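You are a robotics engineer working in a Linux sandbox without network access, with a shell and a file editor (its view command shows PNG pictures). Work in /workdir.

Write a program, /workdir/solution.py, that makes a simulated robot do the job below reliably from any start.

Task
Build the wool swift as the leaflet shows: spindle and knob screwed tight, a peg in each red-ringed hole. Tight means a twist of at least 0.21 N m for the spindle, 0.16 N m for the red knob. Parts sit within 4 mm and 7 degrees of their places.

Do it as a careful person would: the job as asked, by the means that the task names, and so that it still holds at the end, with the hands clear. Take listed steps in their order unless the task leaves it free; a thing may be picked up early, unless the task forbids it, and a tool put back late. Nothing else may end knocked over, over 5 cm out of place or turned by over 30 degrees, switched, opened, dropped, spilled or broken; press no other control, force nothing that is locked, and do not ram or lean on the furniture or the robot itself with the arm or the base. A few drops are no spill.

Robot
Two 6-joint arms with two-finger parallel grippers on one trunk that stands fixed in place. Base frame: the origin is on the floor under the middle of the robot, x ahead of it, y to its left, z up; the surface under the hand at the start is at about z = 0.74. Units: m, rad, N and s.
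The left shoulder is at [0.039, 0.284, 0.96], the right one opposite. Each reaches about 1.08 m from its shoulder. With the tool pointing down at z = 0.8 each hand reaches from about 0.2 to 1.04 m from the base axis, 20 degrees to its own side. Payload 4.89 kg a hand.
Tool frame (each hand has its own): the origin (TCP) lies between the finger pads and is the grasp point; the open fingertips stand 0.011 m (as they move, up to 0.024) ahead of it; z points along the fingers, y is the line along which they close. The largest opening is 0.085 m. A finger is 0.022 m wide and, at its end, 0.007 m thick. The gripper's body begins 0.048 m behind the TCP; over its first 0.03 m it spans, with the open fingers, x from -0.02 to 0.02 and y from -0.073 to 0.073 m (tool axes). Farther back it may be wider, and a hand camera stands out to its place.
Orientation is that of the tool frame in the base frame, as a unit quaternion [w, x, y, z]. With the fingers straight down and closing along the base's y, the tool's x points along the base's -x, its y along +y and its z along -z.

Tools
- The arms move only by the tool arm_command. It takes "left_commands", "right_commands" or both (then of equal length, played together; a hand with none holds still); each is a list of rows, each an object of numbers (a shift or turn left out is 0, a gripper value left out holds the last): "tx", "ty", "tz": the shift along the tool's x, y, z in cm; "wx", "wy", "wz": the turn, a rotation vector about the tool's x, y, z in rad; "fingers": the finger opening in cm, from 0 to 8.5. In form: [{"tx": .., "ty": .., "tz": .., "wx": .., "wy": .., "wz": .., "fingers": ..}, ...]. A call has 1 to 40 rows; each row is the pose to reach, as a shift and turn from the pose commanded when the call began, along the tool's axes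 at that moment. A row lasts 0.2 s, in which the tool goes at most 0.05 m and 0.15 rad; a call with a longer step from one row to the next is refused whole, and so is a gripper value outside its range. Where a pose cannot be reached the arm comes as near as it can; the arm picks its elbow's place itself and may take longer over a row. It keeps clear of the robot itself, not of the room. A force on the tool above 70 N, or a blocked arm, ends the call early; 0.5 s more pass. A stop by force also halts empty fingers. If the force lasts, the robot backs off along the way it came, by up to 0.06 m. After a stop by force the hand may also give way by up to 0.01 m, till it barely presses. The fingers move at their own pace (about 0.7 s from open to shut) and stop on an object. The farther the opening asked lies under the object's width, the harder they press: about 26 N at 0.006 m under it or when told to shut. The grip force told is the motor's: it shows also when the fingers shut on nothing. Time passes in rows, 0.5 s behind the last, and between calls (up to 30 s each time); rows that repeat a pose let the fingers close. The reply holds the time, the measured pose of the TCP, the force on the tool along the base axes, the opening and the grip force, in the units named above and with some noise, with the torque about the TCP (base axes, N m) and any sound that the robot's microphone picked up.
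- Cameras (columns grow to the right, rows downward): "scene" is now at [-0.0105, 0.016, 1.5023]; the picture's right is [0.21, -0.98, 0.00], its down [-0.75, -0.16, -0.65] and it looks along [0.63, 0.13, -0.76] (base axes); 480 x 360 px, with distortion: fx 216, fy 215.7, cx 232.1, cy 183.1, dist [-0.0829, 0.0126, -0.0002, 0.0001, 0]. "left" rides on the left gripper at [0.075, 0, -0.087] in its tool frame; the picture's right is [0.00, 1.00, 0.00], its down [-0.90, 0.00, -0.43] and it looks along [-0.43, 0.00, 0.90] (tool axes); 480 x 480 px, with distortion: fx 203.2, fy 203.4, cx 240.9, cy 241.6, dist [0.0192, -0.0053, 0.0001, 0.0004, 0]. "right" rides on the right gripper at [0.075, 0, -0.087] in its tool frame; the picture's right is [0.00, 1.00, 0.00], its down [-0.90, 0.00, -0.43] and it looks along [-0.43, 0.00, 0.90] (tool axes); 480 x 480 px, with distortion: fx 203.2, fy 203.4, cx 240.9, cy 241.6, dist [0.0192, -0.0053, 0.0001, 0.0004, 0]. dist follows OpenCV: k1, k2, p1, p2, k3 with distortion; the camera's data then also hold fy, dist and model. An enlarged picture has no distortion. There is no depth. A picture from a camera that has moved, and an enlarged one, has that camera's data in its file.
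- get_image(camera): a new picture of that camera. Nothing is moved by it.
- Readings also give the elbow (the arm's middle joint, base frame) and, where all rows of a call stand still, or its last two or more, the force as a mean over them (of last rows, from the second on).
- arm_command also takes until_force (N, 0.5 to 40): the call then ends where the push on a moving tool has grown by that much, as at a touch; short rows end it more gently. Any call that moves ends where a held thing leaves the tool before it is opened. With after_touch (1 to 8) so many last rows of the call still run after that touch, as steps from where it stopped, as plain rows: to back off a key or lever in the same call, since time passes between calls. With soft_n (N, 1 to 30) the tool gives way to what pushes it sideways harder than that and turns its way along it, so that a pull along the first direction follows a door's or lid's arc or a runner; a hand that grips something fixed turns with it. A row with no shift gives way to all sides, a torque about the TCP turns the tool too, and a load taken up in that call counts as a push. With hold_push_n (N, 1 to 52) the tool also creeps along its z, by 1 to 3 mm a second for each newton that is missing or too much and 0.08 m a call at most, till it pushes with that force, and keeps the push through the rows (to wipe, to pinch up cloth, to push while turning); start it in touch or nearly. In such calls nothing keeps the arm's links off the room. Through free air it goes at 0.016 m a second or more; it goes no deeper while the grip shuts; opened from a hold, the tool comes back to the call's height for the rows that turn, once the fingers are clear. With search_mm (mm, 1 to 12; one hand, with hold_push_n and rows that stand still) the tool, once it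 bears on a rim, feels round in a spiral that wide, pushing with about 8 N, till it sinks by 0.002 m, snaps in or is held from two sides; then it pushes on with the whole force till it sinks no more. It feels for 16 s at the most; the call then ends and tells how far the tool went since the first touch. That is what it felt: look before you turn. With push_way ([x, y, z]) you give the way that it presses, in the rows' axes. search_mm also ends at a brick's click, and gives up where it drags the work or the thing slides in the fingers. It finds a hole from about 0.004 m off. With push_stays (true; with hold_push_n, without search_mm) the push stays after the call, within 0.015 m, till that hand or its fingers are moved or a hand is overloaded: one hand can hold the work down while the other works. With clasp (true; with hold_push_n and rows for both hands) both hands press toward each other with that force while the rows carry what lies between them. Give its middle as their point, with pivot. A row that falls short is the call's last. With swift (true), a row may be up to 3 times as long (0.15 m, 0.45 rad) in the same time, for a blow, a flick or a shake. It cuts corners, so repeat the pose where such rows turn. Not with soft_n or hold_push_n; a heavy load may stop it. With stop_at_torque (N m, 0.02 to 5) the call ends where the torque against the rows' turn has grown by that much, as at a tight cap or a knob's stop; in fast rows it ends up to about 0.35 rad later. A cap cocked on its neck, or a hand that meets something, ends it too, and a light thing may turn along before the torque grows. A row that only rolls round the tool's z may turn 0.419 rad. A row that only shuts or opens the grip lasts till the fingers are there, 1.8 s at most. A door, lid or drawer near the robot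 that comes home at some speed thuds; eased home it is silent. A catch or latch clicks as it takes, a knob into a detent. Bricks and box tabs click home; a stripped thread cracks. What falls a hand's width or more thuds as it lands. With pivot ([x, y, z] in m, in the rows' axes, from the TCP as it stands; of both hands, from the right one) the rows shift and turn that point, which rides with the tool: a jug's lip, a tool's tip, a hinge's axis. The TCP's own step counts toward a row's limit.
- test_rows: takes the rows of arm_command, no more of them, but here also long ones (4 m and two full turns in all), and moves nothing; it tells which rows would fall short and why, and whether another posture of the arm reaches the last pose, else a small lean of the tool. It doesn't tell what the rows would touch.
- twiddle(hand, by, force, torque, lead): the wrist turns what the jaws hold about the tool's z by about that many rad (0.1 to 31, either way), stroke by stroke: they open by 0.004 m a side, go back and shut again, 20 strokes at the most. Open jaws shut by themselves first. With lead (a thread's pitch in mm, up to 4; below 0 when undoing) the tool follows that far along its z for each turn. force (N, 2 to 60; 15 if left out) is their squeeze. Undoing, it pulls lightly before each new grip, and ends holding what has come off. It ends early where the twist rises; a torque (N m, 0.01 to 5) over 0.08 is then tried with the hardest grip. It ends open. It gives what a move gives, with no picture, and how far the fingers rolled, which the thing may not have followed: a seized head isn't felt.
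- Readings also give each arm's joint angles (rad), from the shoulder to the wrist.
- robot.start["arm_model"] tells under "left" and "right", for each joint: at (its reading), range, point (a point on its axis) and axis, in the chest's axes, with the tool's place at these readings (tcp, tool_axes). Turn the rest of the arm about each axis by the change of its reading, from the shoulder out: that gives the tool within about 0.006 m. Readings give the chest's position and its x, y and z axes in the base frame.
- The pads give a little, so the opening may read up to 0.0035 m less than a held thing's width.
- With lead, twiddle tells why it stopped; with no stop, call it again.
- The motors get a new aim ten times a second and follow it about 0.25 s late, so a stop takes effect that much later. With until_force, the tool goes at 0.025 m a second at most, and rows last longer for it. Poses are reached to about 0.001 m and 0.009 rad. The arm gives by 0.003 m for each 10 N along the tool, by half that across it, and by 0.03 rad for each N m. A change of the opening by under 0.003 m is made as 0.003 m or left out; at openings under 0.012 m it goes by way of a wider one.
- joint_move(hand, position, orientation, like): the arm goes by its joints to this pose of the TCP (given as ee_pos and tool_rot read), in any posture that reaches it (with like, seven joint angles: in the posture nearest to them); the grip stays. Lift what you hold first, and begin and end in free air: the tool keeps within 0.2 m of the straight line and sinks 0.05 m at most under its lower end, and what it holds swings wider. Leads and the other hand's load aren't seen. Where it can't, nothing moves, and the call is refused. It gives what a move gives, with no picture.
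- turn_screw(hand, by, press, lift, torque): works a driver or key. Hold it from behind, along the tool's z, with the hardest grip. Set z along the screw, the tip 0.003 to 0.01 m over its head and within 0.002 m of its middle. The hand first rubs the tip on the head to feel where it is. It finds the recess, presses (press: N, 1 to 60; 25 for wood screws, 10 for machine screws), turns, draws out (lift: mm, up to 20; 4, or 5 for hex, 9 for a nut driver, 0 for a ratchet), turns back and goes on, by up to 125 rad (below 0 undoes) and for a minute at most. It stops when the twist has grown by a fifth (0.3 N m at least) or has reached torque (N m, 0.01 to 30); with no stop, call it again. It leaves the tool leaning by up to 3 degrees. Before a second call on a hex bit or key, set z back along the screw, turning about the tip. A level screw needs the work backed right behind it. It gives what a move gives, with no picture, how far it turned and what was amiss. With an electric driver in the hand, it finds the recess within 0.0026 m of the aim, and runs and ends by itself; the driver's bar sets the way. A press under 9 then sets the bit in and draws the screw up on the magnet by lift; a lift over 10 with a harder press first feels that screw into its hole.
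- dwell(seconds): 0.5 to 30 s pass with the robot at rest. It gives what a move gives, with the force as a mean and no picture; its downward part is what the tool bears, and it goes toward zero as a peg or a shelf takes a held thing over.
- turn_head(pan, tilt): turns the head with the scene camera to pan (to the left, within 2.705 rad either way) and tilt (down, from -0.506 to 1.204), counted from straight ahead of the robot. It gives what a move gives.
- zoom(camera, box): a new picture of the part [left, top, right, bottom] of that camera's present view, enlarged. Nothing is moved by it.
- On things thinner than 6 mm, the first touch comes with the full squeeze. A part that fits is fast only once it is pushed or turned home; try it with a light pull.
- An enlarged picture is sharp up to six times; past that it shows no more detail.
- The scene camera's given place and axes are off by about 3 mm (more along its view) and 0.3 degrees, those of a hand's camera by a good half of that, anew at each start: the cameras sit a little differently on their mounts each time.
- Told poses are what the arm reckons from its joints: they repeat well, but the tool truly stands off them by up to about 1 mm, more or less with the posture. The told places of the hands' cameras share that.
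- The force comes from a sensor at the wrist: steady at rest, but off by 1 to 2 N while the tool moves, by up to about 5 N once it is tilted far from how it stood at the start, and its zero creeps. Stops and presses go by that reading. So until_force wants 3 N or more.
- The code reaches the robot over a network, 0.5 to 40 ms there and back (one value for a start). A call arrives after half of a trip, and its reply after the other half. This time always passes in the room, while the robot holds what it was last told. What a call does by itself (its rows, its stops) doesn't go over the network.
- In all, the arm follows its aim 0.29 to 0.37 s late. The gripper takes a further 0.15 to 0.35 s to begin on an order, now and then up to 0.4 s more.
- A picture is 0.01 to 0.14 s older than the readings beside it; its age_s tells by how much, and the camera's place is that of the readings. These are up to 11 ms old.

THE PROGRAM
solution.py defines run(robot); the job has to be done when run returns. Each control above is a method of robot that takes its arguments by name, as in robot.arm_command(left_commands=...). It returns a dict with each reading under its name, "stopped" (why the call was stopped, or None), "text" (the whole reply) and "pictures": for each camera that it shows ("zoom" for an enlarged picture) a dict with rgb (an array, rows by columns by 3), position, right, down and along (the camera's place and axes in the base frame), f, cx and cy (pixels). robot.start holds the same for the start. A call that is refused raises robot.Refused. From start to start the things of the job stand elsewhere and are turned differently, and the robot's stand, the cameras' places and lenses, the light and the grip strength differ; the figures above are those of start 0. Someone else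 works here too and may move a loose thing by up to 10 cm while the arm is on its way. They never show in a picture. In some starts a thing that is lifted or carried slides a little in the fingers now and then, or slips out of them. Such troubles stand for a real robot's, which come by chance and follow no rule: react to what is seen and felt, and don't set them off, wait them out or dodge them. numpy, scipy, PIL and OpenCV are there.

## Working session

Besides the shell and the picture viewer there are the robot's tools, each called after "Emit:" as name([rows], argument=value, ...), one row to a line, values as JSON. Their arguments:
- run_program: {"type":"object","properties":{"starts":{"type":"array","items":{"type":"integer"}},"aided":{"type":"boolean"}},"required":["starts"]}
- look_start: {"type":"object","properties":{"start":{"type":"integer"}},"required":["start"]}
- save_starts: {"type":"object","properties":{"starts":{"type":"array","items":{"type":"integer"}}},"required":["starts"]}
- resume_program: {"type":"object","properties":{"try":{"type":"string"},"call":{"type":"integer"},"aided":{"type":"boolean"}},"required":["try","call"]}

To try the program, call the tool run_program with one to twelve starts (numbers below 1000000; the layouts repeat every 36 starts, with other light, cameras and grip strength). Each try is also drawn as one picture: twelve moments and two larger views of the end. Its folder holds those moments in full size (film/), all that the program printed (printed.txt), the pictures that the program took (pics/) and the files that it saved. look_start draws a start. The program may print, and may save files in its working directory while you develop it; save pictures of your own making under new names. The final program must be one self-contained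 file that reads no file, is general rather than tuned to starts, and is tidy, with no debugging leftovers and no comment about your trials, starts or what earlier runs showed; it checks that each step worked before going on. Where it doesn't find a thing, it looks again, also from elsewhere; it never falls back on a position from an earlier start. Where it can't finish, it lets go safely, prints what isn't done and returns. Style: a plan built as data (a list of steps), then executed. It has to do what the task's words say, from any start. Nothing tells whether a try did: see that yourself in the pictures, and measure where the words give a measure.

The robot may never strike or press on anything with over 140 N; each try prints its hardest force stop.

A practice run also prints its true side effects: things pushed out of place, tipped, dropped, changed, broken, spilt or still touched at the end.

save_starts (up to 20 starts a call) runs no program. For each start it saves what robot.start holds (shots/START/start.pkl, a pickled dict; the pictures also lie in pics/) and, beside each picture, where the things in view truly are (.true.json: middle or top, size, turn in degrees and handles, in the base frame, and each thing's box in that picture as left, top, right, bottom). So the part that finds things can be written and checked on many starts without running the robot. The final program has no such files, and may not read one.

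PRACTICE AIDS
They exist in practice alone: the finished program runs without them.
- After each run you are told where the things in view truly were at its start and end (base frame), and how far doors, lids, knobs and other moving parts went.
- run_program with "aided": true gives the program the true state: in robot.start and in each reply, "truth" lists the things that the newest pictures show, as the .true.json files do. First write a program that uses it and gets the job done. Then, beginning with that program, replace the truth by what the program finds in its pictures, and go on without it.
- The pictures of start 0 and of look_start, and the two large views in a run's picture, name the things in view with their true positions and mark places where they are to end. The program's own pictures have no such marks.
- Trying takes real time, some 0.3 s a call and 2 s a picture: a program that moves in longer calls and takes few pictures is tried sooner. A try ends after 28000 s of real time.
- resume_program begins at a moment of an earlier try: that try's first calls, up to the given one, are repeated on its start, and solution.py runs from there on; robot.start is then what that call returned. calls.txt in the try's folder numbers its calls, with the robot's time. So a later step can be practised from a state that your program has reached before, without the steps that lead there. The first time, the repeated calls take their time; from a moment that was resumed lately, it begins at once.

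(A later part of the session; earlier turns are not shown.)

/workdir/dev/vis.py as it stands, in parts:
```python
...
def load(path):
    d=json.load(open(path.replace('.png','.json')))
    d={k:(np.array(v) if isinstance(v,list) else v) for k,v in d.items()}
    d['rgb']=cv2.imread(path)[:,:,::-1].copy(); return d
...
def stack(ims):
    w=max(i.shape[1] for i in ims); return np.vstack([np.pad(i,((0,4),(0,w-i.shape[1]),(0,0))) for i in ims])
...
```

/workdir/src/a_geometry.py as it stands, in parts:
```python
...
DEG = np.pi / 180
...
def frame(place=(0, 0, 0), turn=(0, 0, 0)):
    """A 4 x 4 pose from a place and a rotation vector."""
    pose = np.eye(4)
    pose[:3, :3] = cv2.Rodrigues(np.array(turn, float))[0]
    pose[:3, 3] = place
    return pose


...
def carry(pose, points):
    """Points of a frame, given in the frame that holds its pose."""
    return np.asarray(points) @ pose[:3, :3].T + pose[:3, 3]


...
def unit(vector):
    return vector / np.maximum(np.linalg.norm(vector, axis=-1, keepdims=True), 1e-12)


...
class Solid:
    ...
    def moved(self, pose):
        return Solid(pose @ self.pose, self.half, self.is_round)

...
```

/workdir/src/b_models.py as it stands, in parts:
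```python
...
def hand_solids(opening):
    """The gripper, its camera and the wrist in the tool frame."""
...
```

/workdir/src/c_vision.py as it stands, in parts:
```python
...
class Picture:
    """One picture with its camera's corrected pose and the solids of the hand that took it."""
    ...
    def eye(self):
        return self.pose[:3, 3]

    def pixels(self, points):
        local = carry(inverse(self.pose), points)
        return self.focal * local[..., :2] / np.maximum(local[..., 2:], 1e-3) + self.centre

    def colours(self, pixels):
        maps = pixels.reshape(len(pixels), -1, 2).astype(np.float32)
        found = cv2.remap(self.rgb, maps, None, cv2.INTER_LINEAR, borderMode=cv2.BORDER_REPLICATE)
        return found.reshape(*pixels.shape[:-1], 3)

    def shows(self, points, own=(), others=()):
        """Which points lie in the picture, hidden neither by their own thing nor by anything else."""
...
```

Emit:
run_program(starts=[1,2,3,4,5,6,8,10,12,14,16,17])

```text
start 1: the program ran to its end; ended at 18 s after 14 calls; force stops 0; side effects: none; picture: runs/007_start1/film.png
truly, at the start (base frame, m): lower foot middle [0.813, 0.265, 0.753], turned -166.0 degrees; upper foot middle [0.719, 0.091, 0.753], turned -34.0 degrees; wooden spacer middle [0.669, -0.144, 0.775], turned -90.0 degrees; bearing ring middle [0.638, -0.082, 0.768], turned -90.0 degrees; dark arm middle [0.878, 0.43, 0.749], turned 9.0 degrees; pale arm middle [0.822, 0.638, 0.749], turned 5.0 degrees; brass collar middle [0.589, -0.145, 0.768], turned -90.0 degrees; peg middle [0.848, -0.081, 0.798], turned -90.0 degrees; peg middle [0.849, -0.141, 0.798], turned -90.0 degrees; peg middle [0.793, -0.081, 0.798], turned -90.0 degrees; peg middle [0.794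, -0.141, 0.798], turned -90.0 degrees; spindle middle [0.842, -0.254, 0.753], turned -178.0 degrees; red knob middle [0.734, -0.146, 0.776], turned -90.0 degrees; parts board middle [0.713, -0.112, 0.752], turned -90.0 degrees
truly, at the end (base frame, m): lower foot middle [0.813, 0.265, 0.753], turned -166.0 degrees; upper foot middle [0.719, 0.091, 0.753], turned -34.0 degrees; wooden spacer middle [0.669, -0.144, 0.775], turned -90.0 degrees; bearing ring middle [0.638, -0.082, 0.768], turned -90.0 degrees; dark arm middle [0.878, 0.43, 0.749], turned 9.0 degrees; pale arm middle [0.822, 0.638, 0.749], turned 5.0 degrees; brass collar middle [0.589, -0.145, 0.768], turned -90.0 degrees; peg middle [0.848, -0.081, 0.798], turned -90.0 degrees; peg middle [0.849, -0.141, 0.798], turned -90.0 degrees; peg middle [0.793, -0.081, 0.798], turned -90.0 degrees; peg middle [0.794, -0.141, 0.798], turned -90.0 degrees; spindle middle [0.842, -0.254, 0.753], turned -178.0 degrees; red knob middle [0.734, -0.146, 0.776], turned -90.0 degrees; sieve plate middle [0.66, -0.83, 0.752], turned -90.0 degrees; lavender basket middle [0.72, -0.745, 0.775], turned -90.0 degrees
left [0.5 0.  0. ] [0. 0. 0.] [0.009 0.393 1.381] [0.012, 0.3869, 1.3809] -0.485 -0.485
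left [-0.6 -0.1 -0.1] [-2.  -1.7  0.2] [0.253 0.481 1.334] [0.2549, 0.4739, 1.3339] -0.301 -0.3
right [ 0.1 -0.3  0. ] [0. 0. 0.] [ 0.074 -0.416  1.385] [0.0728, -0.4089, 1.3849] -0.287 0.288
right [-0.7 -0.2  0.4] [-2.   0.3  0.2] [ 0.303 -0.374  1.306] [0.3011, -0.3669, 1.3061] -0.185 0.185

start 2: the program ran to its end; ended at 19 s after 14 calls; force stops 0; side effects: none; picture: runs/007_start2/film.png
truly, at the start (base frame, m): lower foot middle [0.874, 0.145, 0.753], turned -99.0 degrees; upper foot middle [0.75, 0.161, 0.753], turned 106.0 degrees; wooden spacer middle [0.699, -0.274, 0.775], turned -96.0 degrees; bearing ring middle [0.676, -0.209, 0.768], turned -96.0 degrees; dark arm middle [0.692, 0.367, 0.749], turned 170.0 degrees; pale arm middle [0.821, 0.487, 0.749], turned -5.0 degrees; brass collar middle [0.62, -0.266, 0.768], turned -96.0 degrees; peg middle [0.885, -0.231, 0.798], turned -96.0 degrees; peg middle [0.879, -0.291, 0.798], turned -96.0 degrees; peg middle [0.83, -0.225, 0.798], turned -96.0 degrees; peg middle [0.824, -0.285, 0.798], turned -96.0 degrees; spindle middle [0.846, -0.09, 0.753], turned -24.0 degrees; red knob middle [0.764, -0.284, 0.776], turned -96.0 degrees; parts board middle [0.747, -0.247, 0.752], turned -96.0 degrees
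truly, at the end (base frame, m): lower foot middle [0.874, 0.145, 0.753], turned -99.0 degrees; upper foot middle [0.75, 0.161, 0.753], turned 106.0 degrees; wooden spacer middle [0.699, -0.274, 0.775], turned -96.0 degrees; bearing ring middle [0.676, -0.209, 0.768], turned -96.0 degrees; dark arm middle [0.692, 0.367, 0.749], turned 170.0 degrees; pale arm middle [0.821, 0.487, 0.749], turned -5.0 degrees; brass collar middle [0.62, -0.266, 0.768], turned -96.0 degrees; peg middle [0.885, -0.231, 0.798], turned -96.0 degrees; peg middle [0.879, -0.291, 0.798], turned -96.0 degrees; peg middle [0.83, -0.225, 0.798], turned -96.0 degrees; peg middle [0.824, -0.285, 0.798], turned -96.0 degrees; spindle middle [0.846, -0.09, 0.753], turned -24.0 degrees; red knob middle [0.764, -0.284, 0.776], turned -96.0 degrees
left [-0.4  0.1  0.3] [0. 0. 0.] [0.01  0.394 1.381] [0.013, 0.3869, 1.3809] -0.484 -0.485
left [ 0.4 -0.3  0. ] [-2.  -3.7  0.2] [0.252 0.481 1.334] [0.2539, 0.474, 1.3338] -0.301 -0.302
right [ 0.4  0.3 -0.1] [ 2. -0. -0.] [ 0.075 -0.416  1.385] [0.0732, -0.409, 1.3848] -0.29 0.29
right [-0.7  0.3 -0.5] [-6.  -1.7  0.5] [ 0.302 -0.374  1.306] [0.3009, -0.3669, 1.306] -0.185 0.185

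start 3: the program ran to its end; ended at 19 s after 14 calls; force stops 0; side effects: none; picture: runs/007_start3/film.png
truly, at the start (base frame, m): lower foot middle [0.867, 0.168, 0.753], turned -114.0 degrees; upper foot middle [0.64, 0.024, 0.753], turned 79.0 degrees; wooden spacer middle [0.7, -0.226, 0.775], turned -88.0 degrees; bearing ring middle [0.668, -0.165, 0.768], turned -88.0 degrees; dark arm middle [0.833, 0.44, 0.749], turned -177.0 degrees; pale arm middle [0.621, 0.642, 0.749], turned -46.0 degrees; brass collar middle [0.62, -0.228, 0.768], turned -88.0 degrees; peg middle [0.878, -0.159, 0.798], turned -88.0 degrees; peg middle [0.88, -0.219, 0.798], turned -88.0 degrees; peg middle [0.823, -0.161, 0.798], turned -88.0 degrees; peg middle [0.825, -0.221, 0.798], turned -88.0 degrees; spindle middle [0.897, -0.031, 0.753], turned 103.0 degrees; red knob middle [0.765, -0.227, 0.776], turned -88.0 degrees; parts board middle [0.744, -0.193, 0.752], turned -88.0 degrees
truly, at the end (base frame, m): lower foot middle [0.867, 0.168, 0.753], turned -114.0 degrees; upper foot middle [0.64, 0.024, 0.753], turned 79.0 degrees; wooden spacer middle [0.7, -0.226, 0.775], turned -88.0 degrees; bearing ring middle [0.668, -0.165, 0.768], turned -88.0 degrees; dark arm middle [0.833, 0.44, 0.749], turned -177.0 degrees; pale arm middle [0.621, 0.642, 0.749], turned -46.0 degrees; brass collar middle [0.62, -0.228, 0.768], turned -88.0 degrees; peg middle [0.878, -0.159, 0.798], turned -88.0 degrees; peg middle [0.88, -0.219, 0.798], turned -88.0 degrees; peg middle [0.823, -0.161, 0.798], turned -88.0 degrees; peg middle [0.825, -0.221, 0.798], turned -88.0 degrees; spindle middle [0.897, -0.031, 0.753], turned 103.0 degrees; red knob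 middle [0.765, -0.227, 0.776], turned -88.0 degrees; lavender basket middle [0.67, -0.795, 0.775], turned -90.0 degrees; sieve plate middle [0.61, -0.88, 0.752], turned -90.0 degrees
left [ 0.2  0.2 -0.2] [0. 0. 0.] [0.009 0.393 1.381] [0.012, 0.387, 1.3809] -0.485 -0.485
left [-0.1 -0.4  0.6] [-2.   0.3  0.2] [0.253 0.481 1.334] [0.2558, 0.474, 1.3339] -0.301 -0.3
right [ 0.4 -0.2 -0.1] [0. 0. 0.] [ 0.074 -0.416  1.385] [0.0718, -0.409, 1.3852] -0.288 0.288
right [-0.5 -0.2  0.6] [ 4.   0.3 -0.3] [ 0.303 -0.373  1.305] [0.302, -0.3661, 1.306] -0.187 0.187

start 4: the program ran to its end; ended at 19 s after 14 calls; force stops 0; side effects: none; picture: runs/007_start4/film.png
truly, at the start (base frame, m): lower foot middle [0.877, 0.241, 0.753], turned 4.0 degrees; upper foot middle [0.79, 0.098, 0.753], turned -180.0 degrees; wooden spacer middle [0.605, -0.204, 0.775], turned -96.0 degrees; bearing ring middle [0.581, -0.139, 0.768], turned -96.0 degrees; dark arm middle [0.804, 0.368, 0.749], turned -12.0 degrees; pale arm middle [0.755, 0.572, 0.749], turned -16.0 degrees; brass collar middle [0.525, -0.196, 0.768], turned -96.0 degrees; peg middle [0.79, -0.161, 0.798], turned -96.0 degrees; peg middle [0.784, -0.22, 0.798], turned -96.0 degrees; peg middle [0.736, -0.155, 0.798], turned -96.0 degrees; peg middle [0.73, -0.215, 0.798], turned -96.0 degrees; spindle middle [0.552, 0.122, 0.753], turned 122.0 degrees; red knob middle [0.669, -0.214, 0.776], turned -96.0 degrees; parts board middle [0.653, -0.177, 0.752], turned -96.0 degrees
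truly, at the end (base frame, m): lower foot middle [0.877, 0.241, 0.753], turned 4.0 degrees; upper foot middle [0.79, 0.098, 0.753], turned -180.0 degrees; wooden spacer middle [0.605, -0.204, 0.775], turned -96.0 degrees; bearing ring middle [0.581, -0.139, 0.768], turned -96.0 degrees; dark arm middle [0.804, 0.368, 0.749], turned -12.0 degrees; pale arm middle [0.755, 0.572, 0.749], turned -16.0 degrees; brass collar middle [0.525, -0.196, 0.768], turned -96.0 degrees; peg middle [0.79, -0.161, 0.798], turned -96.0 degrees; peg middle [0.784, -0.22, 0.798], turned -96.0 degrees; peg middle [0.736, -0.155, 0.798], turned -96.0 degrees; peg middle [0.73, -0.215, 0.798], turned -96.0 degrees; spindle middle [0.552, 0.122, 0.753], turned 122.0 degrees; red knob middle [0.669, -0.214, 0.776], turned -96.0 degrees; lavender basket middle [0.67, -0.795, 0.775], turned -90.0 degrees; sieve plate middle [0.61, -0.88, 0.752], turned -90.0 degrees
left [-0.2 -0.3  0.4] [0. 0. 0.] [0.01  0.394 1.381] [0.0131, 0.3871, 1.381] -0.483 -0.483
left [0.4 0.5 0. ] [-2.   2.3  0.2] [0.253 0.481 1.334] [0.2552, 0.4739, 1.334] -0.302 -0.3
right [ 0.   0.2 -0.3] [0. 0. 0.] [ 0.075 -0.416  1.385] [0.073, -0.409, 1.3849] -0.288 0.288
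right [-0.   0.1  0.4] [-2.   2.3  0.2] [ 0.303 -0.374  1.306] [0.301, -0.3671, 1.3061] -0.186 0.187

start 5: the program ran to its end; ended at 19 s after 14 calls; force stops 0; side effects: none; picture: runs/007_start5/film.png
truly, at the start (base frame, m): lower foot middle [0.776, 0.185, 0.753], turned 79.0 degrees; upper foot middle [0.71, -0.039, 0.753], turned 157.0 degrees; wooden spacer middle [0.778, -0.26, 0.775], turned -92.0 degrees; bearing ring middle [0.75, -0.197, 0.768], turned -92.0 degrees; dark arm middle [0.821, 0.414, 0.749], turned 6.0 degrees; pale arm middle [0.807, 0.643, 0.749], turned -156.0 degrees; brass collar middle [0.698, -0.257, 0.768], turned -92.0 degrees; peg middle [0.96, -0.204, 0.798], turned -92.0 degrees; peg middle [0.958, -0.264, 0.798], turned -92.0 degrees; peg middle [0.905, -0.202, 0.798], turned -92.0 degrees; peg middle [0.903, -0.262, 0.798], turned -92.0 degrees; spindle middle [0.564, -0.202, 0.752], turned -130.0 degrees; red knob middle [0.843, -0.265, 0.776], turned -92.0 degrees; parts board middle [0.824, -0.23, 0.752], turned -92.0 degrees
truly, at the end (base frame, m): lower foot middle [0.776, 0.185, 0.753], turned 79.0 degrees; upper foot middle [0.71, -0.039, 0.753], turned 157.0 degrees; wooden spacer middle [0.778, -0.26, 0.775], turned -92.0 degrees; bearing ring middle [0.75, -0.197, 0.768], turned -92.0 degrees; dark arm middle [0.821, 0.414, 0.749], turned 6.0 degrees; pale arm middle [0.807, 0.643, 0.749], turned -156.0 degrees; brass collar middle [0.698, -0.257, 0.768], turned -92.0 degrees; peg middle [0.96, -0.204, 0.798], turned -92.0 degrees; peg middle [0.958, -0.264, 0.798], turned -92.0 degrees; peg middle [0.905, -0.202, 0.798], turned -92.0 degrees; peg middle [0.903, -0.262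, 0.798], turned -92.0 degrees; spindle middle [0.564, -0.202, 0.752], turned -130.0 degrees; red knob middle [0.843, -0.265, 0.776], turned -92.0 degrees
left [ 0.2 -0.2 -0.2] [0. 0. 0.] [0.009 0.393 1.381] [0.012, 0.3871, 1.381] -0.484 -0.485
left [-0.1  0.2 -0.2] [-4.   0.3  0.3] [0.253 0.481 1.333] [0.2549, 0.4739, 1.3339] -0.301 -0.3
right [0.  0.3 0.1] [0. 0. 0.] [ 0.075 -0.416  1.385] [0.0731, -0.4089, 1.3849] -0.289 0.288
right [-0.4 -0.2 -0. ] [-2.   0.3  0.2] [ 0.302 -0.374  1.306] [0.301, -0.367, 1.306] -0.186 0.185

start 6: the program ran to its end; ended at 18 s after 14 calls; force stops 0; side effects: none; picture: runs/007_start6/film.png
truly, at the start (base frame, m): lower foot middle [0.868, 0.255, 0.753], turned 106.0 degrees; upper foot middle [0.657, 0.075, 0.753], turned 119.0 degrees; wooden spacer middle [0.715, -0.187, 0.775], turned -95.0 degrees; bearing ring middle [0.69, -0.123, 0.768], turned -95.0 degrees; dark arm middle [0.84, 0.489, 0.749], turned -2.0 degrees; pale arm middle [0.829, 0.622, 0.749], turned 5.0 degrees; brass collar middle [0.635, -0.181, 0.768], turned -95.0 degrees; peg middle [0.899, -0.14, 0.798], turned -95.0 degrees; peg middle [0.894, -0.2, 0.798], turned -95.0 degrees; peg middle [0.844, -0.135, 0.798], turned -95.0 degrees; peg middle [0.84, -0.195, 0.798], turned -95.0 degrees; spindle middle [0.89, 0.026, 0.753], turned 53.0 degrees; red knob middle [0.779, -0.195, 0.776], turned -95.0 degrees; parts board middle [0.762, -0.159, 0.752], turned -95.0 degrees
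truly, at the end (base frame, m): lower foot middle [0.868, 0.255, 0.753], turned 106.0 degrees; upper foot middle [0.657, 0.075, 0.753], turned 119.0 degrees; wooden spacer middle [0.715, -0.187, 0.775], turned -95.0 degrees; bearing ring middle [0.69, -0.123, 0.768], turned -95.0 degrees; dark arm middle [0.84, 0.489, 0.749], turned -2.0 degrees; pale arm middle [0.829, 0.622, 0.749], turned 5.0 degrees; brass collar middle [0.635, -0.181, 0.768], turned -95.0 degrees; peg middle [0.899, -0.14, 0.798], turned -95.0 degrees; peg middle [0.894, -0.2, 0.798], turned -95.0 degrees; peg middle [0.844, -0.135, 0.798], turned -95.0 degrees; peg middle [0.84, -0.195, 0.798], turned -95.0 degrees; spindle middle [0.89, 0.026, 0.753], turned 53.0 degrees; red knob middle [0.779, -0.195, 0.776], turned -95.0 degrees; sieve plate middle [0.66, -0.83, 0.752], turned -90.0 degrees; lavender basket middle [0.72, -0.745, 0.775], turned -90.0 degrees
left [-0.1  0.   0.4] [0. 0. 0.] [0.01  0.394 1.381] [0.0131, 0.3871, 1.381] -0.484 -0.485
left [ 0.7 -0.2  0.2] [ 0.  -1.7  0. ] [0.252 0.481 1.334] [0.254, 0.474, 1.334] -0.302 -0.3
right [ 0.1 -0.3  0.1] [ 0. -0.  2.] [ 0.075 -0.416  1.385] [0.0729, -0.409, 1.3849] -0.289 0.288
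right [-0.4  0.6 -0.2] [0.  0.3 0. ] [ 0.303 -0.373  1.306] [0.301, -0.3661, 1.3061] -0.187 0.188

start 8: the program ran to its end; ended at 19 s after 14 calls; force stops 0; side effects: none; picture: runs/007_start8/film.png
truly, at the start (base frame, m): lower foot middle [0.836, 0.095, 0.753], turned 12.0 degrees; upper foot middle [0.588, 0.195, 0.753], turned 98.0 degrees; wooden spacer middle [0.624, -0.157, 0.775], turned -93.0 degrees; bearing ring middle [0.597, -0.093, 0.768], turned -93.0 degrees; dark arm middle [0.805, 0.626, 0.749], turned 66.0 degrees; pale arm middle [0.617, 0.384, 0.749], turned -179.0 degrees; brass collar middle [0.544, -0.153, 0.768], turned -93.0 degrees; peg middle [0.807, -0.104, 0.798], turned -93.0 degrees; peg middle [0.804, -0.164, 0.798], turned -93.0 degrees; peg middle [0.752, -0.102, 0.798], turned -93.0 degrees; peg middle [0.749, -0.161, 0.798], turned -93.0 degrees; spindle middle [0.599, -0.204, 0.752], turned -144.0 degrees; red knob middle [0.689, -0.163, 0.776], turned -93.0 degrees; parts board middle [0.67, -0.127, 0.752], turned -93.0 degrees
truly, at the end (base frame, m): lower foot middle [0.836, 0.095, 0.753], turned 12.0 degrees; upper foot middle [0.588, 0.195, 0.753], turned 98.0 degrees; wooden spacer middle [0.624, -0.157, 0.775], turned -93.0 degrees; bearing ring middle [0.597, -0.093, 0.768], turned -93.0 degrees; dark arm middle [0.805, 0.626, 0.749], turned 66.0 degrees; pale arm middle [0.617, 0.384, 0.749], turned -179.0 degrees; brass collar middle [0.544, -0.153, 0.768], turned -93.0 degrees; peg middle [0.807, -0.104, 0.798], turned -93.0 degrees; peg middle [0.804, -0.164, 0.798], turned -93.0 degrees; peg middle [0.752, -0.102, 0.798], turned -93.0 degrees; peg middle [0.749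, -0.161, 0.798], turned -93.0 degrees; spindle middle [0.599, -0.204, 0.752], turned -144.0 degrees; red knob middle [0.689, -0.163, 0.776], turned -93.0 degrees; lavender basket middle [0.62, -0.795, 0.775], turned -90.0 degrees; sieve plate middle [0.56, -0.88, 0.752], turned -90.0 degrees; onion dome middle [0.715, -0.795, 0.775], turned -90.0 degrees
left [ 0.2 -0.1 -0.1] [0. 0. 0.] [0.009 0.393 1.381] [0.0121, 0.3868, 1.3809] -0.484 -0.485
left [-0.  -0.2  0.4] [-0.2  2.3 -2. ] [0.254 0.481 1.333] [0.2561, 0.4741, 1.333] -0.299 -0.298
right [ 0.2  0.1 -0.6] [0. 2. 0.] [ 0.075 -0.416  1.385] [0.073, -0.409, 1.385] -0.288 0.288
right [-0.1 -0.4 -0.6] [-2.   0.3  0.2] [ 0.302 -0.374  1.306] [0.301, -0.3669, 1.306] -0.185 0.185

start 10: the program ran to its end; ended at 19 s after 14 calls; force stops 0; side effects: none; picture: runs/007_start10/film.png
truly, at the start (base frame, m): lower foot middle [0.819, 0.309, 0.753], turned 12.0 degrees; upper foot middle [0.894, 0.098, 0.753], turned -96.0 degrees; wooden spacer middle [0.659, -0.198, 0.775], turned -83.0 degrees; bearing ring middle [0.622, -0.14, 0.768], turned -83.0 degrees; dark arm middle [0.782, 0.468, 0.749], turned 9.0 degrees; pale arm middle [0.785, 0.605, 0.749], turned 6.0 degrees; brass collar middle [0.58, -0.207, 0.768], turned -83.0 degrees; peg middle [0.831, -0.115, 0.798], turned -83.0 degrees; peg middle [0.838, -0.175, 0.798], turned -83.0 degrees; peg middle [0.776, -0.122, 0.798], turned -83.0 degrees; peg middle [0.783, -0.181, 0.798], turned -83.0 degrees; spindle middle [0.935, -0.263, 0.753], turned 89.0 degrees; red knob middle [0.724, -0.193, 0.776], turned -83.0 degrees; parts board middle [0.7, -0.161, 0.752], turned -83.0 degrees
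truly, at the end (base frame, m): lower foot middle [0.819, 0.309, 0.753], turned 12.0 degrees; upper foot middle [0.894, 0.098, 0.753], turned -96.0 degrees; wooden spacer middle [0.659, -0.198, 0.775], turned -83.0 degrees; bearing ring middle [0.622, -0.14, 0.768], turned -83.0 degrees; dark arm middle [0.782, 0.468, 0.749], turned 9.0 degrees; pale arm middle [0.785, 0.605, 0.749], turned 6.0 degrees; brass collar middle [0.58, -0.207, 0.768], turned -83.0 degrees; peg middle [0.831, -0.115, 0.798], turned -83.0 degrees; peg middle [0.838, -0.175, 0.798], turned -83.0 degrees; peg middle [0.776, -0.122, 0.798], turned -83.0 degrees; peg middle [0.783, -0.181, 0.798], turned -83.0 degrees; spindle middle [0.935, -0.263, 0.753], turned 89.0 degrees; red knob middle [0.724, -0.193, 0.776], turned -83.0 degrees; sieve plate middle [0.66, -0.83, 0.752], turned -90.0 degrees; lavender basket middle [0.72, -0.745, 0.775], turned -90.0 degrees
left [ 0.1  0.5 -0.5] [0. 0. 0.] [0.009 0.393 1.381] [0.0119, 0.387, 1.3809] -0.485 -0.485
left [ 0.  -1.   0.6] [ 0.  -1.7  0. ] [0.253 0.481 1.334] [0.2549, 0.4741, 1.334] -0.3 -0.3
right [ 0.3 -0.1 -0.5] [0. 0. 0.] [ 0.074 -0.416  1.385] [0.0718, -0.409, 1.385] -0.288 0.288
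right [-0.2 -0.2  0.4] [ 2.   2.3 -0.2] [ 0.303 -0.373  1.306] [0.3021, -0.3671, 1.306] -0.186 0.187

start 12: the program ran to its end; ended at 18 s after 14 calls; force stops 0; side effects: none; picture: runs/007_start12/film.png
truly, at the start (base frame, m): lower foot middle [0.836, 0.371, 0.753], turned 178.0 degrees; upper foot middle [0.772, 0.112, 0.753], turned 170.0 degrees; wooden spacer middle [0.681, -0.104, 0.775], turned -75.0 degrees; bearing ring middle [0.636, -0.051, 0.768], turned -75.0 degrees; dark arm middle [0.929, 0.545, 0.749], turned 179.0 degrees; pale arm middle [0.838, 0.659, 0.749], turned 4.0 degrees; brass collar middle [0.604, -0.124, 0.768], turned -75.0 degrees; peg middle [0.84, 0.002, 0.798], turned -75.0 degrees; peg middle [0.855, -0.056, 0.798], turned -75.0 degrees; peg middle [0.786, -0.012, 0.798], turned -75.0 degrees; peg middle [0.802, -0.07, 0.798], turned -75.0 degrees; spindle middle [0.933, 0.269, 0.753], turned -130.0 degrees; red knob middle [0.745, -0.09, 0.776], turned -75.0 degrees; parts board middle [0.717, -0.061, 0.752], turned -75.0 degrees
truly, at the end (base frame, m): lower foot middle [0.836, 0.371, 0.753], turned 178.0 degrees; upper foot middle [0.772, 0.112, 0.753], turned 170.0 degrees; wooden spacer middle [0.681, -0.104, 0.775], turned -75.0 degrees; bearing ring middle [0.636, -0.051, 0.768], turned -75.0 degrees; dark arm middle [0.929, 0.545, 0.749], turned 179.0 degrees; pale arm middle [0.838, 0.659, 0.749], turned 4.0 degrees; brass collar middle [0.604, -0.124, 0.768], turned -75.0 degrees; peg middle [0.84, 0.002, 0.798], turned -75.0 degrees; peg middle [0.855, -0.056, 0.798], turned -75.0 degrees; peg middle [0.786, -0.012, 0.798], turned -75.0 degrees; peg middle [0.802,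 -0.07, 0.798], turned -75.0 degrees; spindle middle [0.933, 0.269, 0.753], turned -130.0 degrees; red knob middle [0.745, -0.09, 0.776], turned -75.0 degrees
left [ 0.4  0.7 -0.2] [0. 0. 0.] [0.009 0.393 1.381] [0.0131, 0.387, 1.3811] -0.486 -0.485
left [-0.3 -1.   0.4] [ 1.8  6.3 -2.2] [0.255 0.481 1.333] [0.257, 0.4741, 1.3331] -0.298 -0.298
right [-0.1 -0.1  0.3] [0. 0. 0.] [ 0.075 -0.416  1.385] [0.0729, -0.409, 1.3852] -0.287 0.288
right [-0.1 -0.5 -0.1] [ 2.   0.3 -0.2] [ 0.302 -0.374  1.306] [0.3011, -0.3671, 1.3061] -0.186 0.187

start 14: the program ran to its end; ended at 19 s after 14 calls; force stops 0; side effects: none; picture: runs/007_start14/film.png
truly, at the start (base frame, m): lower foot middle [0.717, 0.261, 0.753], turned 166.0 degrees; upper foot middle [0.648, 0.108, 0.753], turned -172.0 degrees; wooden spacer middle [0.672, -0.23, 0.775], turned -83.0 degrees; bearing ring middle [0.635, -0.172, 0.768], turned -83.0 degrees; dark arm middle [0.746, 0.629, 0.749], turned -159.0 degrees; pale arm middle [0.781, 0.368, 0.749], turned -5.0 degrees; brass collar middle [0.593, -0.239, 0.768], turned -83.0 degrees; peg middle [0.844, -0.147, 0.798], turned -83.0 degrees; peg middle [0.851, -0.207, 0.798], turned -83.0 degrees; peg middle [0.789, -0.153, 0.798], turned -83.0 degrees; peg middle [0.796, -0.213, 0.798], turned -83.0 degrees; spindle middle [0.425, -0.016, 0.753], turned 94.0 degrees; red knob middle [0.737, -0.225, 0.776], turned -83.0 degrees; parts board middle [0.713, -0.193, 0.752], turned -83.0 degrees
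truly, at the end (base frame, m): lower foot middle [0.717, 0.261, 0.753], turned 166.0 degrees; upper foot middle [0.648, 0.108, 0.753], turned -172.0 degrees; wooden spacer middle [0.672, -0.23, 0.775], turned -83.0 degrees; bearing ring middle [0.635, -0.172, 0.768], turned -83.0 degrees; dark arm middle [0.746, 0.629, 0.749], turned -159.0 degrees; pale arm middle [0.781, 0.368, 0.749], turned -5.0 degrees; brass collar middle [0.593, -0.239, 0.768], turned -83.0 degrees; peg middle [0.844, -0.147, 0.798], turned -83.0 degrees; peg middle [0.851, -0.207, 0.798], turned -83.0 degrees; peg middle [0.789, -0.153, 0.798], turned -83.0 degrees; peg middle [0.796, -0.213, 0.798], turned -83.0 degrees; spindle middle [0.425, -0.016, 0.753], turned 94.0 degrees; red knob middle [0.737, -0.225, 0.776], turned -83.0 degrees; lavender basket middle [0.62, -0.795, 0.775], turned -90.0 degrees; sieve plate middle [0.56, -0.88, 0.752], turned -90.0 degrees
left [ 0.2  0.2 -0.1] [0. 0. 0.] [0.009 0.393 1.381] [0.0121, 0.3869, 1.381] -0.485 -0.485
left [-0.  -0.2  0.3] [-2.2 -1.7 -1.8] [0.253 0.481 1.334] [0.255, 0.474, 1.3339] -0.299 -0.3
right [ 0.1 -0.1  0. ] [0. 0. 0.] [ 0.075 -0.416  1.385] [0.072, -0.409, 1.385] -0.288 0.288
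right [-0.5  0.1  0.4] [-2.   2.3  0.2] [ 0.303 -0.374  1.306] [0.301, -0.367, 1.3061] -0.186 0.187

start 16: the program ran to its end; ended at 20 s after 14 calls; force stops 0; side effects: none; picture: runs/007_start16/film.png
truly, at the start (base frame, m): lower foot middle [0.85, 0.0, 0.753], turned -85.0 degrees; upper foot middle [0.516, 0.034, 0.753], turned 6.0 degrees; wooden spacer middle [0.714, -0.315, 0.775], turned -79.0 degrees; bearing ring middle [0.673, -0.26, 0.768], turned -79.0 degrees; dark arm middle [0.686, 0.355, 0.749], turned 11.0 degrees; pale arm middle [0.727, 0.52, 0.749], turned -2.0 degrees; brass collar middle [0.636, -0.33, 0.768], turned -79.0 degrees; peg middle [0.88, -0.221, 0.798], turned -79.0 degrees; peg middle [0.891, -0.28, 0.798], turned -79.0 degrees; peg middle [0.826, -0.231, 0.798], turned -79.0 degrees; peg middle [0.837, -0.29, 0.798], turned -79.0 degrees; spindle middle [0.927, -0.099, 0.753], turned -127.0 degrees; red knob middle [0.779, -0.306, 0.776], turned -79.0 degrees; parts board middle [0.753, -0.275, 0.752], turned -79.0 degrees
truly, at the end (base frame, m): lower foot middle [0.85, 0.0, 0.753], turned -85.0 degrees; upper foot middle [0.516, 0.034, 0.753], turned 6.0 degrees; wooden spacer middle [0.714, -0.315, 0.775], turned -79.0 degrees; bearing ring middle [0.673, -0.26, 0.768], turned -79.0 degrees; dark arm middle [0.686, 0.355, 0.749], turned 11.0 degrees; pale arm middle [0.727, 0.52, 0.749], turned -2.0 degrees; brass collar middle [0.636, -0.33, 0.768], turned -79.0 degrees; peg middle [0.88, -0.221, 0.798], turned -79.0 degrees; peg middle [0.891, -0.28, 0.798], turned -79.0 degrees; peg middle [0.826, -0.231, 0.798], turned -79.0 degrees; peg middle [0.837, -0.29, 0.798],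 turned -79.0 degrees; spindle middle [0.927, -0.099, 0.753], turned -127.0 degrees; red knob middle [0.779, -0.306, 0.776], turned -79.0 degrees; lavender basket middle [0.67, -0.845, 0.775], turned -90.0 degrees
left [ 0.3  0.  -0.3] [0. 0. 0.] [0.009 0.393 1.381] [0.012, 0.3871, 1.3809] -0.484 -0.485
left [-0.3  0.6  0.4] [ 1.8  0.3 -2.2] [0.254 0.481 1.333] [0.2559, 0.4748, 1.3329] -0.301 -0.302
right [-0.5  0.1  0. ] [0. 0. 0.] [ 0.075 -0.415  1.384] [0.0729, -0.4088, 1.3849] -0.288 0.288
right [0.7 0.3 0.1] [-2.   0.3  0.2] [ 0.302 -0.374  1.306] [0.3, -0.3672, 1.3071] -0.186 0.187

start 17: the program ran to its end; ended at 18 s after 14 calls; force stops 0; side effects: none; picture: runs/007_start17/film.png
truly, at the start (base frame, m): lower foot middle [0.92, 0.222, 0.753], turned 3.0 degrees; upper foot middle [0.562, 0.197, 0.753], turned -116.0 degrees; wooden spacer middle [0.594, -0.138, 0.775], turned -85.0 degrees; bearing ring middle [0.559, -0.079, 0.768], turned -85.0 degrees; dark arm middle [0.666, 0.419, 0.749], turned 0.0 degrees; pale arm middle [0.734, 0.618, 0.749], turned -6.0 degrees; brass collar middle [0.514, -0.144, 0.768], turned -85.0 degrees; peg middle [0.768, -0.061, 0.798], turned -85.0 degrees; peg middle [0.773, -0.121, 0.798], turned -85.0 degrees; peg middle [0.713, -0.066, 0.798], turned -85.0 degrees; peg middle [0.718, -0.126, 0.798], turned -85.0 degrees; spindle middle [0.629, -0.3, 0.753], turned 24.0 degrees; red knob middle [0.659, -0.136, 0.776], turned -85.0 degrees; parts board middle [0.636, -0.102, 0.752], turned -85.0 degrees; leaflet middle [0.943, -0.137, 0.873], turned -93.0 degrees
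truly, at the end (base frame, m): lower foot middle [0.92, 0.222, 0.753], turned 3.0 degrees; upper foot middle [0.562, 0.197, 0.753], turned -116.0 degrees; wooden spacer middle [0.594, -0.138, 0.775], turned -85.0 degrees; bearing ring middle [0.559, -0.079, 0.768], turned -85.0 degrees; dark arm middle [0.666, 0.419, 0.749], turned 0.0 degrees; pale arm middle [0.734, 0.618, 0.749], turned -6.0 degrees; brass collar middle [0.514, -0.144, 0.768], turned -85.0 degrees; peg middle [0.768, -0.061, 0.798], turned -85.0 degrees; peg middle [0.773, -0.121, 0.798], turned -85.0 degrees; peg middle [0.713, -0.066, 0.798], turned -85.0 degrees; peg middle [0.718, -0.126, 0.798], turned -85.0 degrees; spindle middle [0.629, -0.3, 0.753], turned 24.0 degrees; red knob middle [0.659, -0.136, 0.776], turned -85.0 degrees; lavender basket middle [0.67, -0.745, 0.775], turned -90.0 degrees; sieve plate middle [0.61, -0.83, 0.752], turned -90.0 degrees
left [0.5 0.2 0.1] [0. 0. 0.] [0.009 0.393 1.381] [0.012, 0.3869, 1.381] -0.485 -0.485
left [-0.4 -0.3  0.6] [0.  2.3 0. ] [0.254 0.481 1.333] [0.2559, 0.474, 1.333] -0.301 -0.3
right [-0.3  0.1 -0.3] [0. 0. 0.] [ 0.075 -0.416  1.385] [0.0731, -0.4091, 1.385] -0.288 0.288
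right [ 0.3 -0.1 -0.1] [ 1.8 -3.7 -2.2] [ 0.301 -0.374  1.307] [0.2998, -0.367, 1.3071] -0.185 0.185
```

```bash
cd /workdir; ls runs/007_start1; cat > dev/off.py <<'EOF'
import glob,pickle,json,sys,time
import numpy as np
np.set_printoptions(precision=4,suppress=True,linewidth=200)
def source():
    return ''.join(open(f).read() for f in sorted(glob.glob('/workdir/src/*.py')))
G={'__name__':'__main__'}
exec(compile(source(),'solution','exec'),G)
globals().update({k:v for k,v in G.items() if not k.startswith('__')})
def truth(s):
    T={}
    for f in glob.glob(f'/workdir/shots/{s}/pics/*.true.json'):
        for t in json.load(open(f))['things']: T[(t['name'],tuple(t['centre']))]=t
    return list(T.values())
def survey(s):
    out=pickle.load(open(f'/workdir/runs/007_start{s}/survey.pkl','rb'))
    return [Picture(d,np.eye(4),[x.moved(p) for x in hand_solids(w)]) for side,d,p,w in out]
STARTS=[1,2,3,4,5,6,8,10,12,14,16,17]
def u8(a): return (np.clip(a,0,1)*255).astype(np.uint8)
def save(p,im): cv2.imwrite(p,np.ascontiguousarray(im[:,:,::-1]))
def vstack(ims):
    w=max(i.shape[1] for i in ims); return np.vstack([np.pad(i,((0,4),(0,w-i.shape[1]),(0,0))) for i in ims])
def hstack(ims):
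    h=max(i.shape[0] for i in ims); return np.hstack([np.pad(i,((0,h-i.shape[0]),(0,4),(0,0))) for i in ims])
def grid(ims,c): return vstack([hstack(ims[i:i+c]) for i in range(0,len(ims),c)])
EOF
cat > dev/m5.py <<'EOF'
from off import *
ims=[]
for s in [4,6,8,12,16,17]:
    pics=survey(s)
    xs=np.arange(0.2,1.15,0.0025); ys=np.arange(-0.6,1.0,0.0025)
    P=np.stack([*np.meshgrid(xs,ys,indexing='ij'),np.full((len(xs),len(ys)),0.755)],-1)
    best=np.zeros(P.shape[:2]); im=np.zeros(P.shape)
    for p in pics:
        C=P[::4,::4]; sh=p.shows(C.reshape(-1,3)).reshape(C.shape[:2]).astype(np.uint8)
        sh=cv2.resize(cv2.erode(sh,np.ones((2,2))),P.shape[1::-1],interpolation=cv2.INTER_NEAREST)
        q=sh*unit(p.eye-P)[...,2]; m=q>best; im[m]=p.colours(p.pixels(P))[m]; best=np.maximum(best,q)
    ims.append(u8(im)[::-1,::-1])
save('/workdir/dev/a.png',grid(ims,3))
EOF
cd dev; time python3 m5.py
```

```text
calls.txt
film
film.png
pics
printed.txt
solution.py
survey.pkl
real	0m1.599s
user	0m1.701s
sys	0m0.151s
```

View /workdir/dev/a.png

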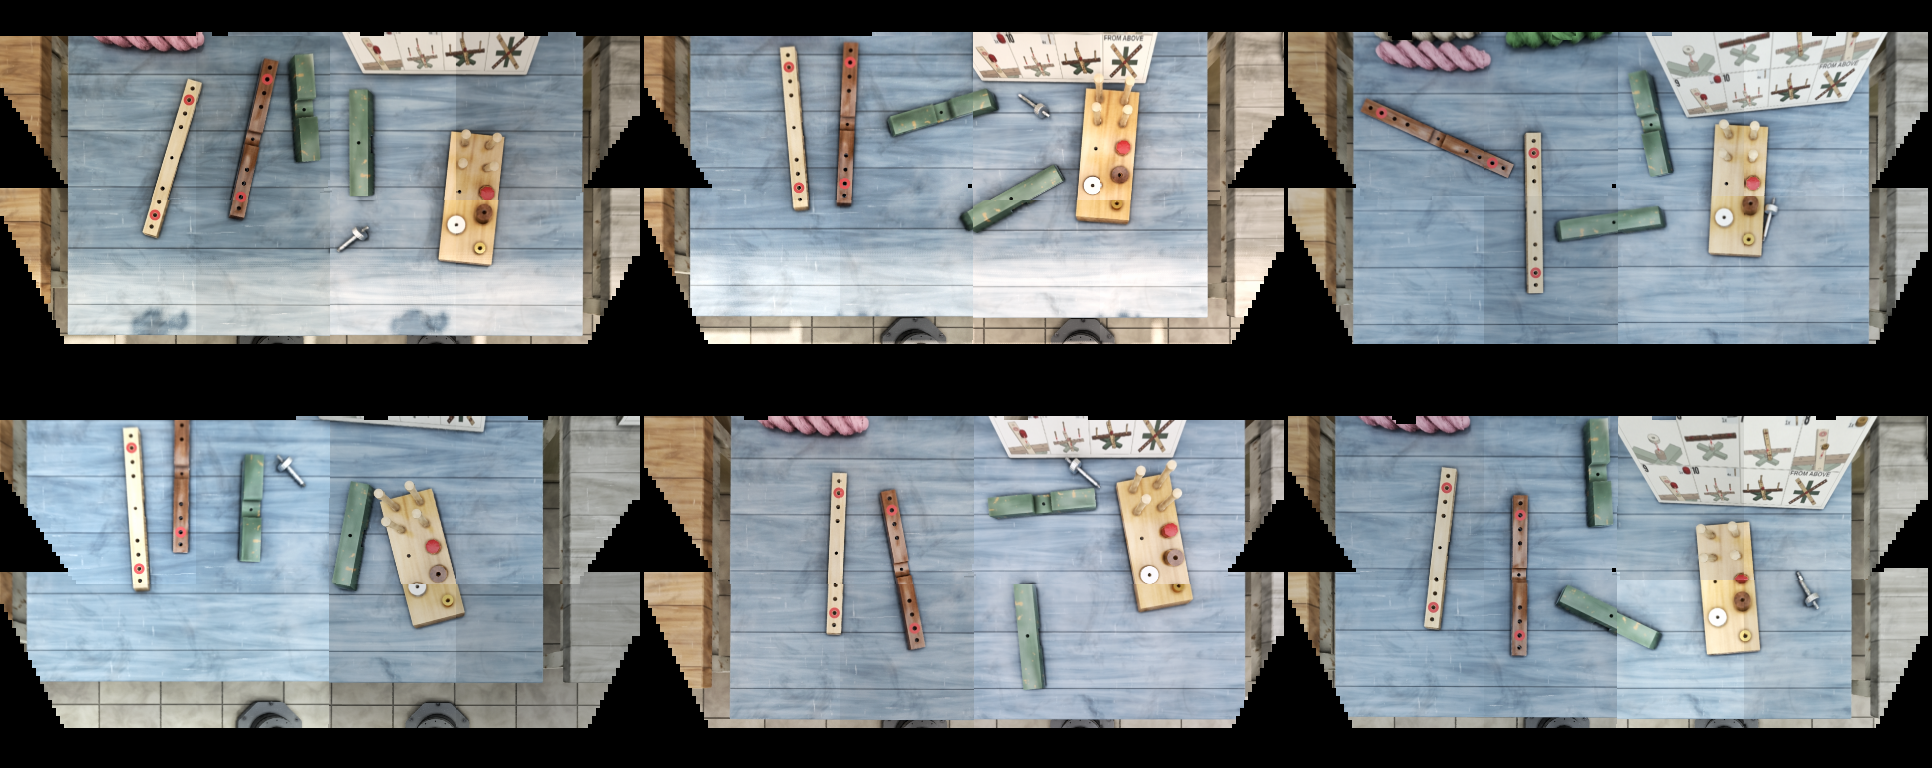

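```bash
cd /workdir/dev; cat > m6.py <<'EOF'
from off import *
print([t for t in truth(17) if t['name']=='leaflet'])
rng=np.random.default_rng(0)
D={}
for s in STARTS:
    pics=survey(s); T=truth(s)
    def add(n,P):
        for p in pics:
            sh=p.shows(P)
            if sh.sum()>10: D.setdefault(n,[]).append(np.median(p.colours(p.pixels(P[sh])[None])[0],0))
    for t in T:
        F=frame(t['centre'],Z*t['yaw']*DEG); sz=np.array(t['size'])
        if t['name'] in('spindle','leaflet'): continue
        L=rng.uniform(-0.33,0.33,(100,3))*sz; L[:,2]=sz[2]/2
        add(t['name'],carry(F,L))
    for x in(0.45,0.6): 
        for y in(-0.3,0,0.3,0.6): add('table',np.c_[rng.uniform(-.03,.03,(50,2))+[x,y],np.full(50,.74)])
for n,v in D.items():
    v=np.array(v)+0.02; f=np.c_[np.log(v[:,0]/v[:,1]),np.log(v[:,2]/v[:,1]),v[:,1]]
    print(f'{n:14s}',*[np.round(np.percentile(f[:,i],[0,10,50,90,100]),2) for i in range(3)])
EOF
python3 m6.py
```

```text
[{'name': 'leaflet', 'centre': [0.943, -0.137, 0.873], 'size': [0.42, 0.193, 0.265], 'yaw': -93.0, 'tilt': 0, 'foot_top_z': [0.74, 1.005], 'box': [-3, 264, 129, 384]}]
lower foot     [-0.24 -0.23 -0.18 -0.13 -0.11] [-0.21 -0.19 -0.13 -0.09 -0.07] [0.5  0.54 0.57 0.66 0.7 ]
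upper foot     [-0.22 -0.19 -0.16 -0.12 -0.1 ] [-0.22 -0.17 -0.1  -0.08 -0.05] [0.51 0.58 0.64 0.73 0.78]
wooden spacer  [0.14 0.14 0.29 0.42 0.46] [-0.39 -0.37 -0.16 -0.05 -0.03] [0.31 0.33 0.48 0.57 0.62]
bearing ring   [-0.03 -0.02 -0.01  0.03  0.03] [-0.04 -0.03 -0.01  0.    0.01] [0.87 0.9  0.98 1.01 1.02]
dark arm       [0.15 0.17 0.29 0.34 0.39] [-0.3  -0.29 -0.23 -0.1  -0.07] [0.4  0.42 0.49 0.61 0.68]
pale arm       [0.   0.03 0.06 0.1  0.1 ] [-0.23 -0.16 -0.12 -0.09 -0.08] [0.75 0.78 0.85 0.96 1.02]
brass collar   [0.05 0.07 0.11 0.2  0.28] [-0.76 -0.71 -0.51 -0.35 -0.25] [0.56 0.6  0.75 0.89 0.93]
peg            [0.02 0.04 0.05 0.11 0.12] [-0.22 -0.2  -0.12 -0.09 -0.08] [0.73 0.81 0.87 0.91 0.94]
red knob       [0.64 0.66 0.75 0.85 0.97] [-0.03 -0.01  0.02  0.05  0.07] [0.32 0.35 0.4  0.44 0.48]
parts board    [0.07 0.09 0.12 0.19 0.22] [-0.4  -0.36 -0.28 -0.16 -0.14] [0.64 0.69 0.78 0.83 0.87]
table          [-0.21 -0.16 -0.11 -0.05  0.31] [-0.16  0.    0.07  0.1   0.11] [0.43 0.6  0.7  0.83 1.  ]
```

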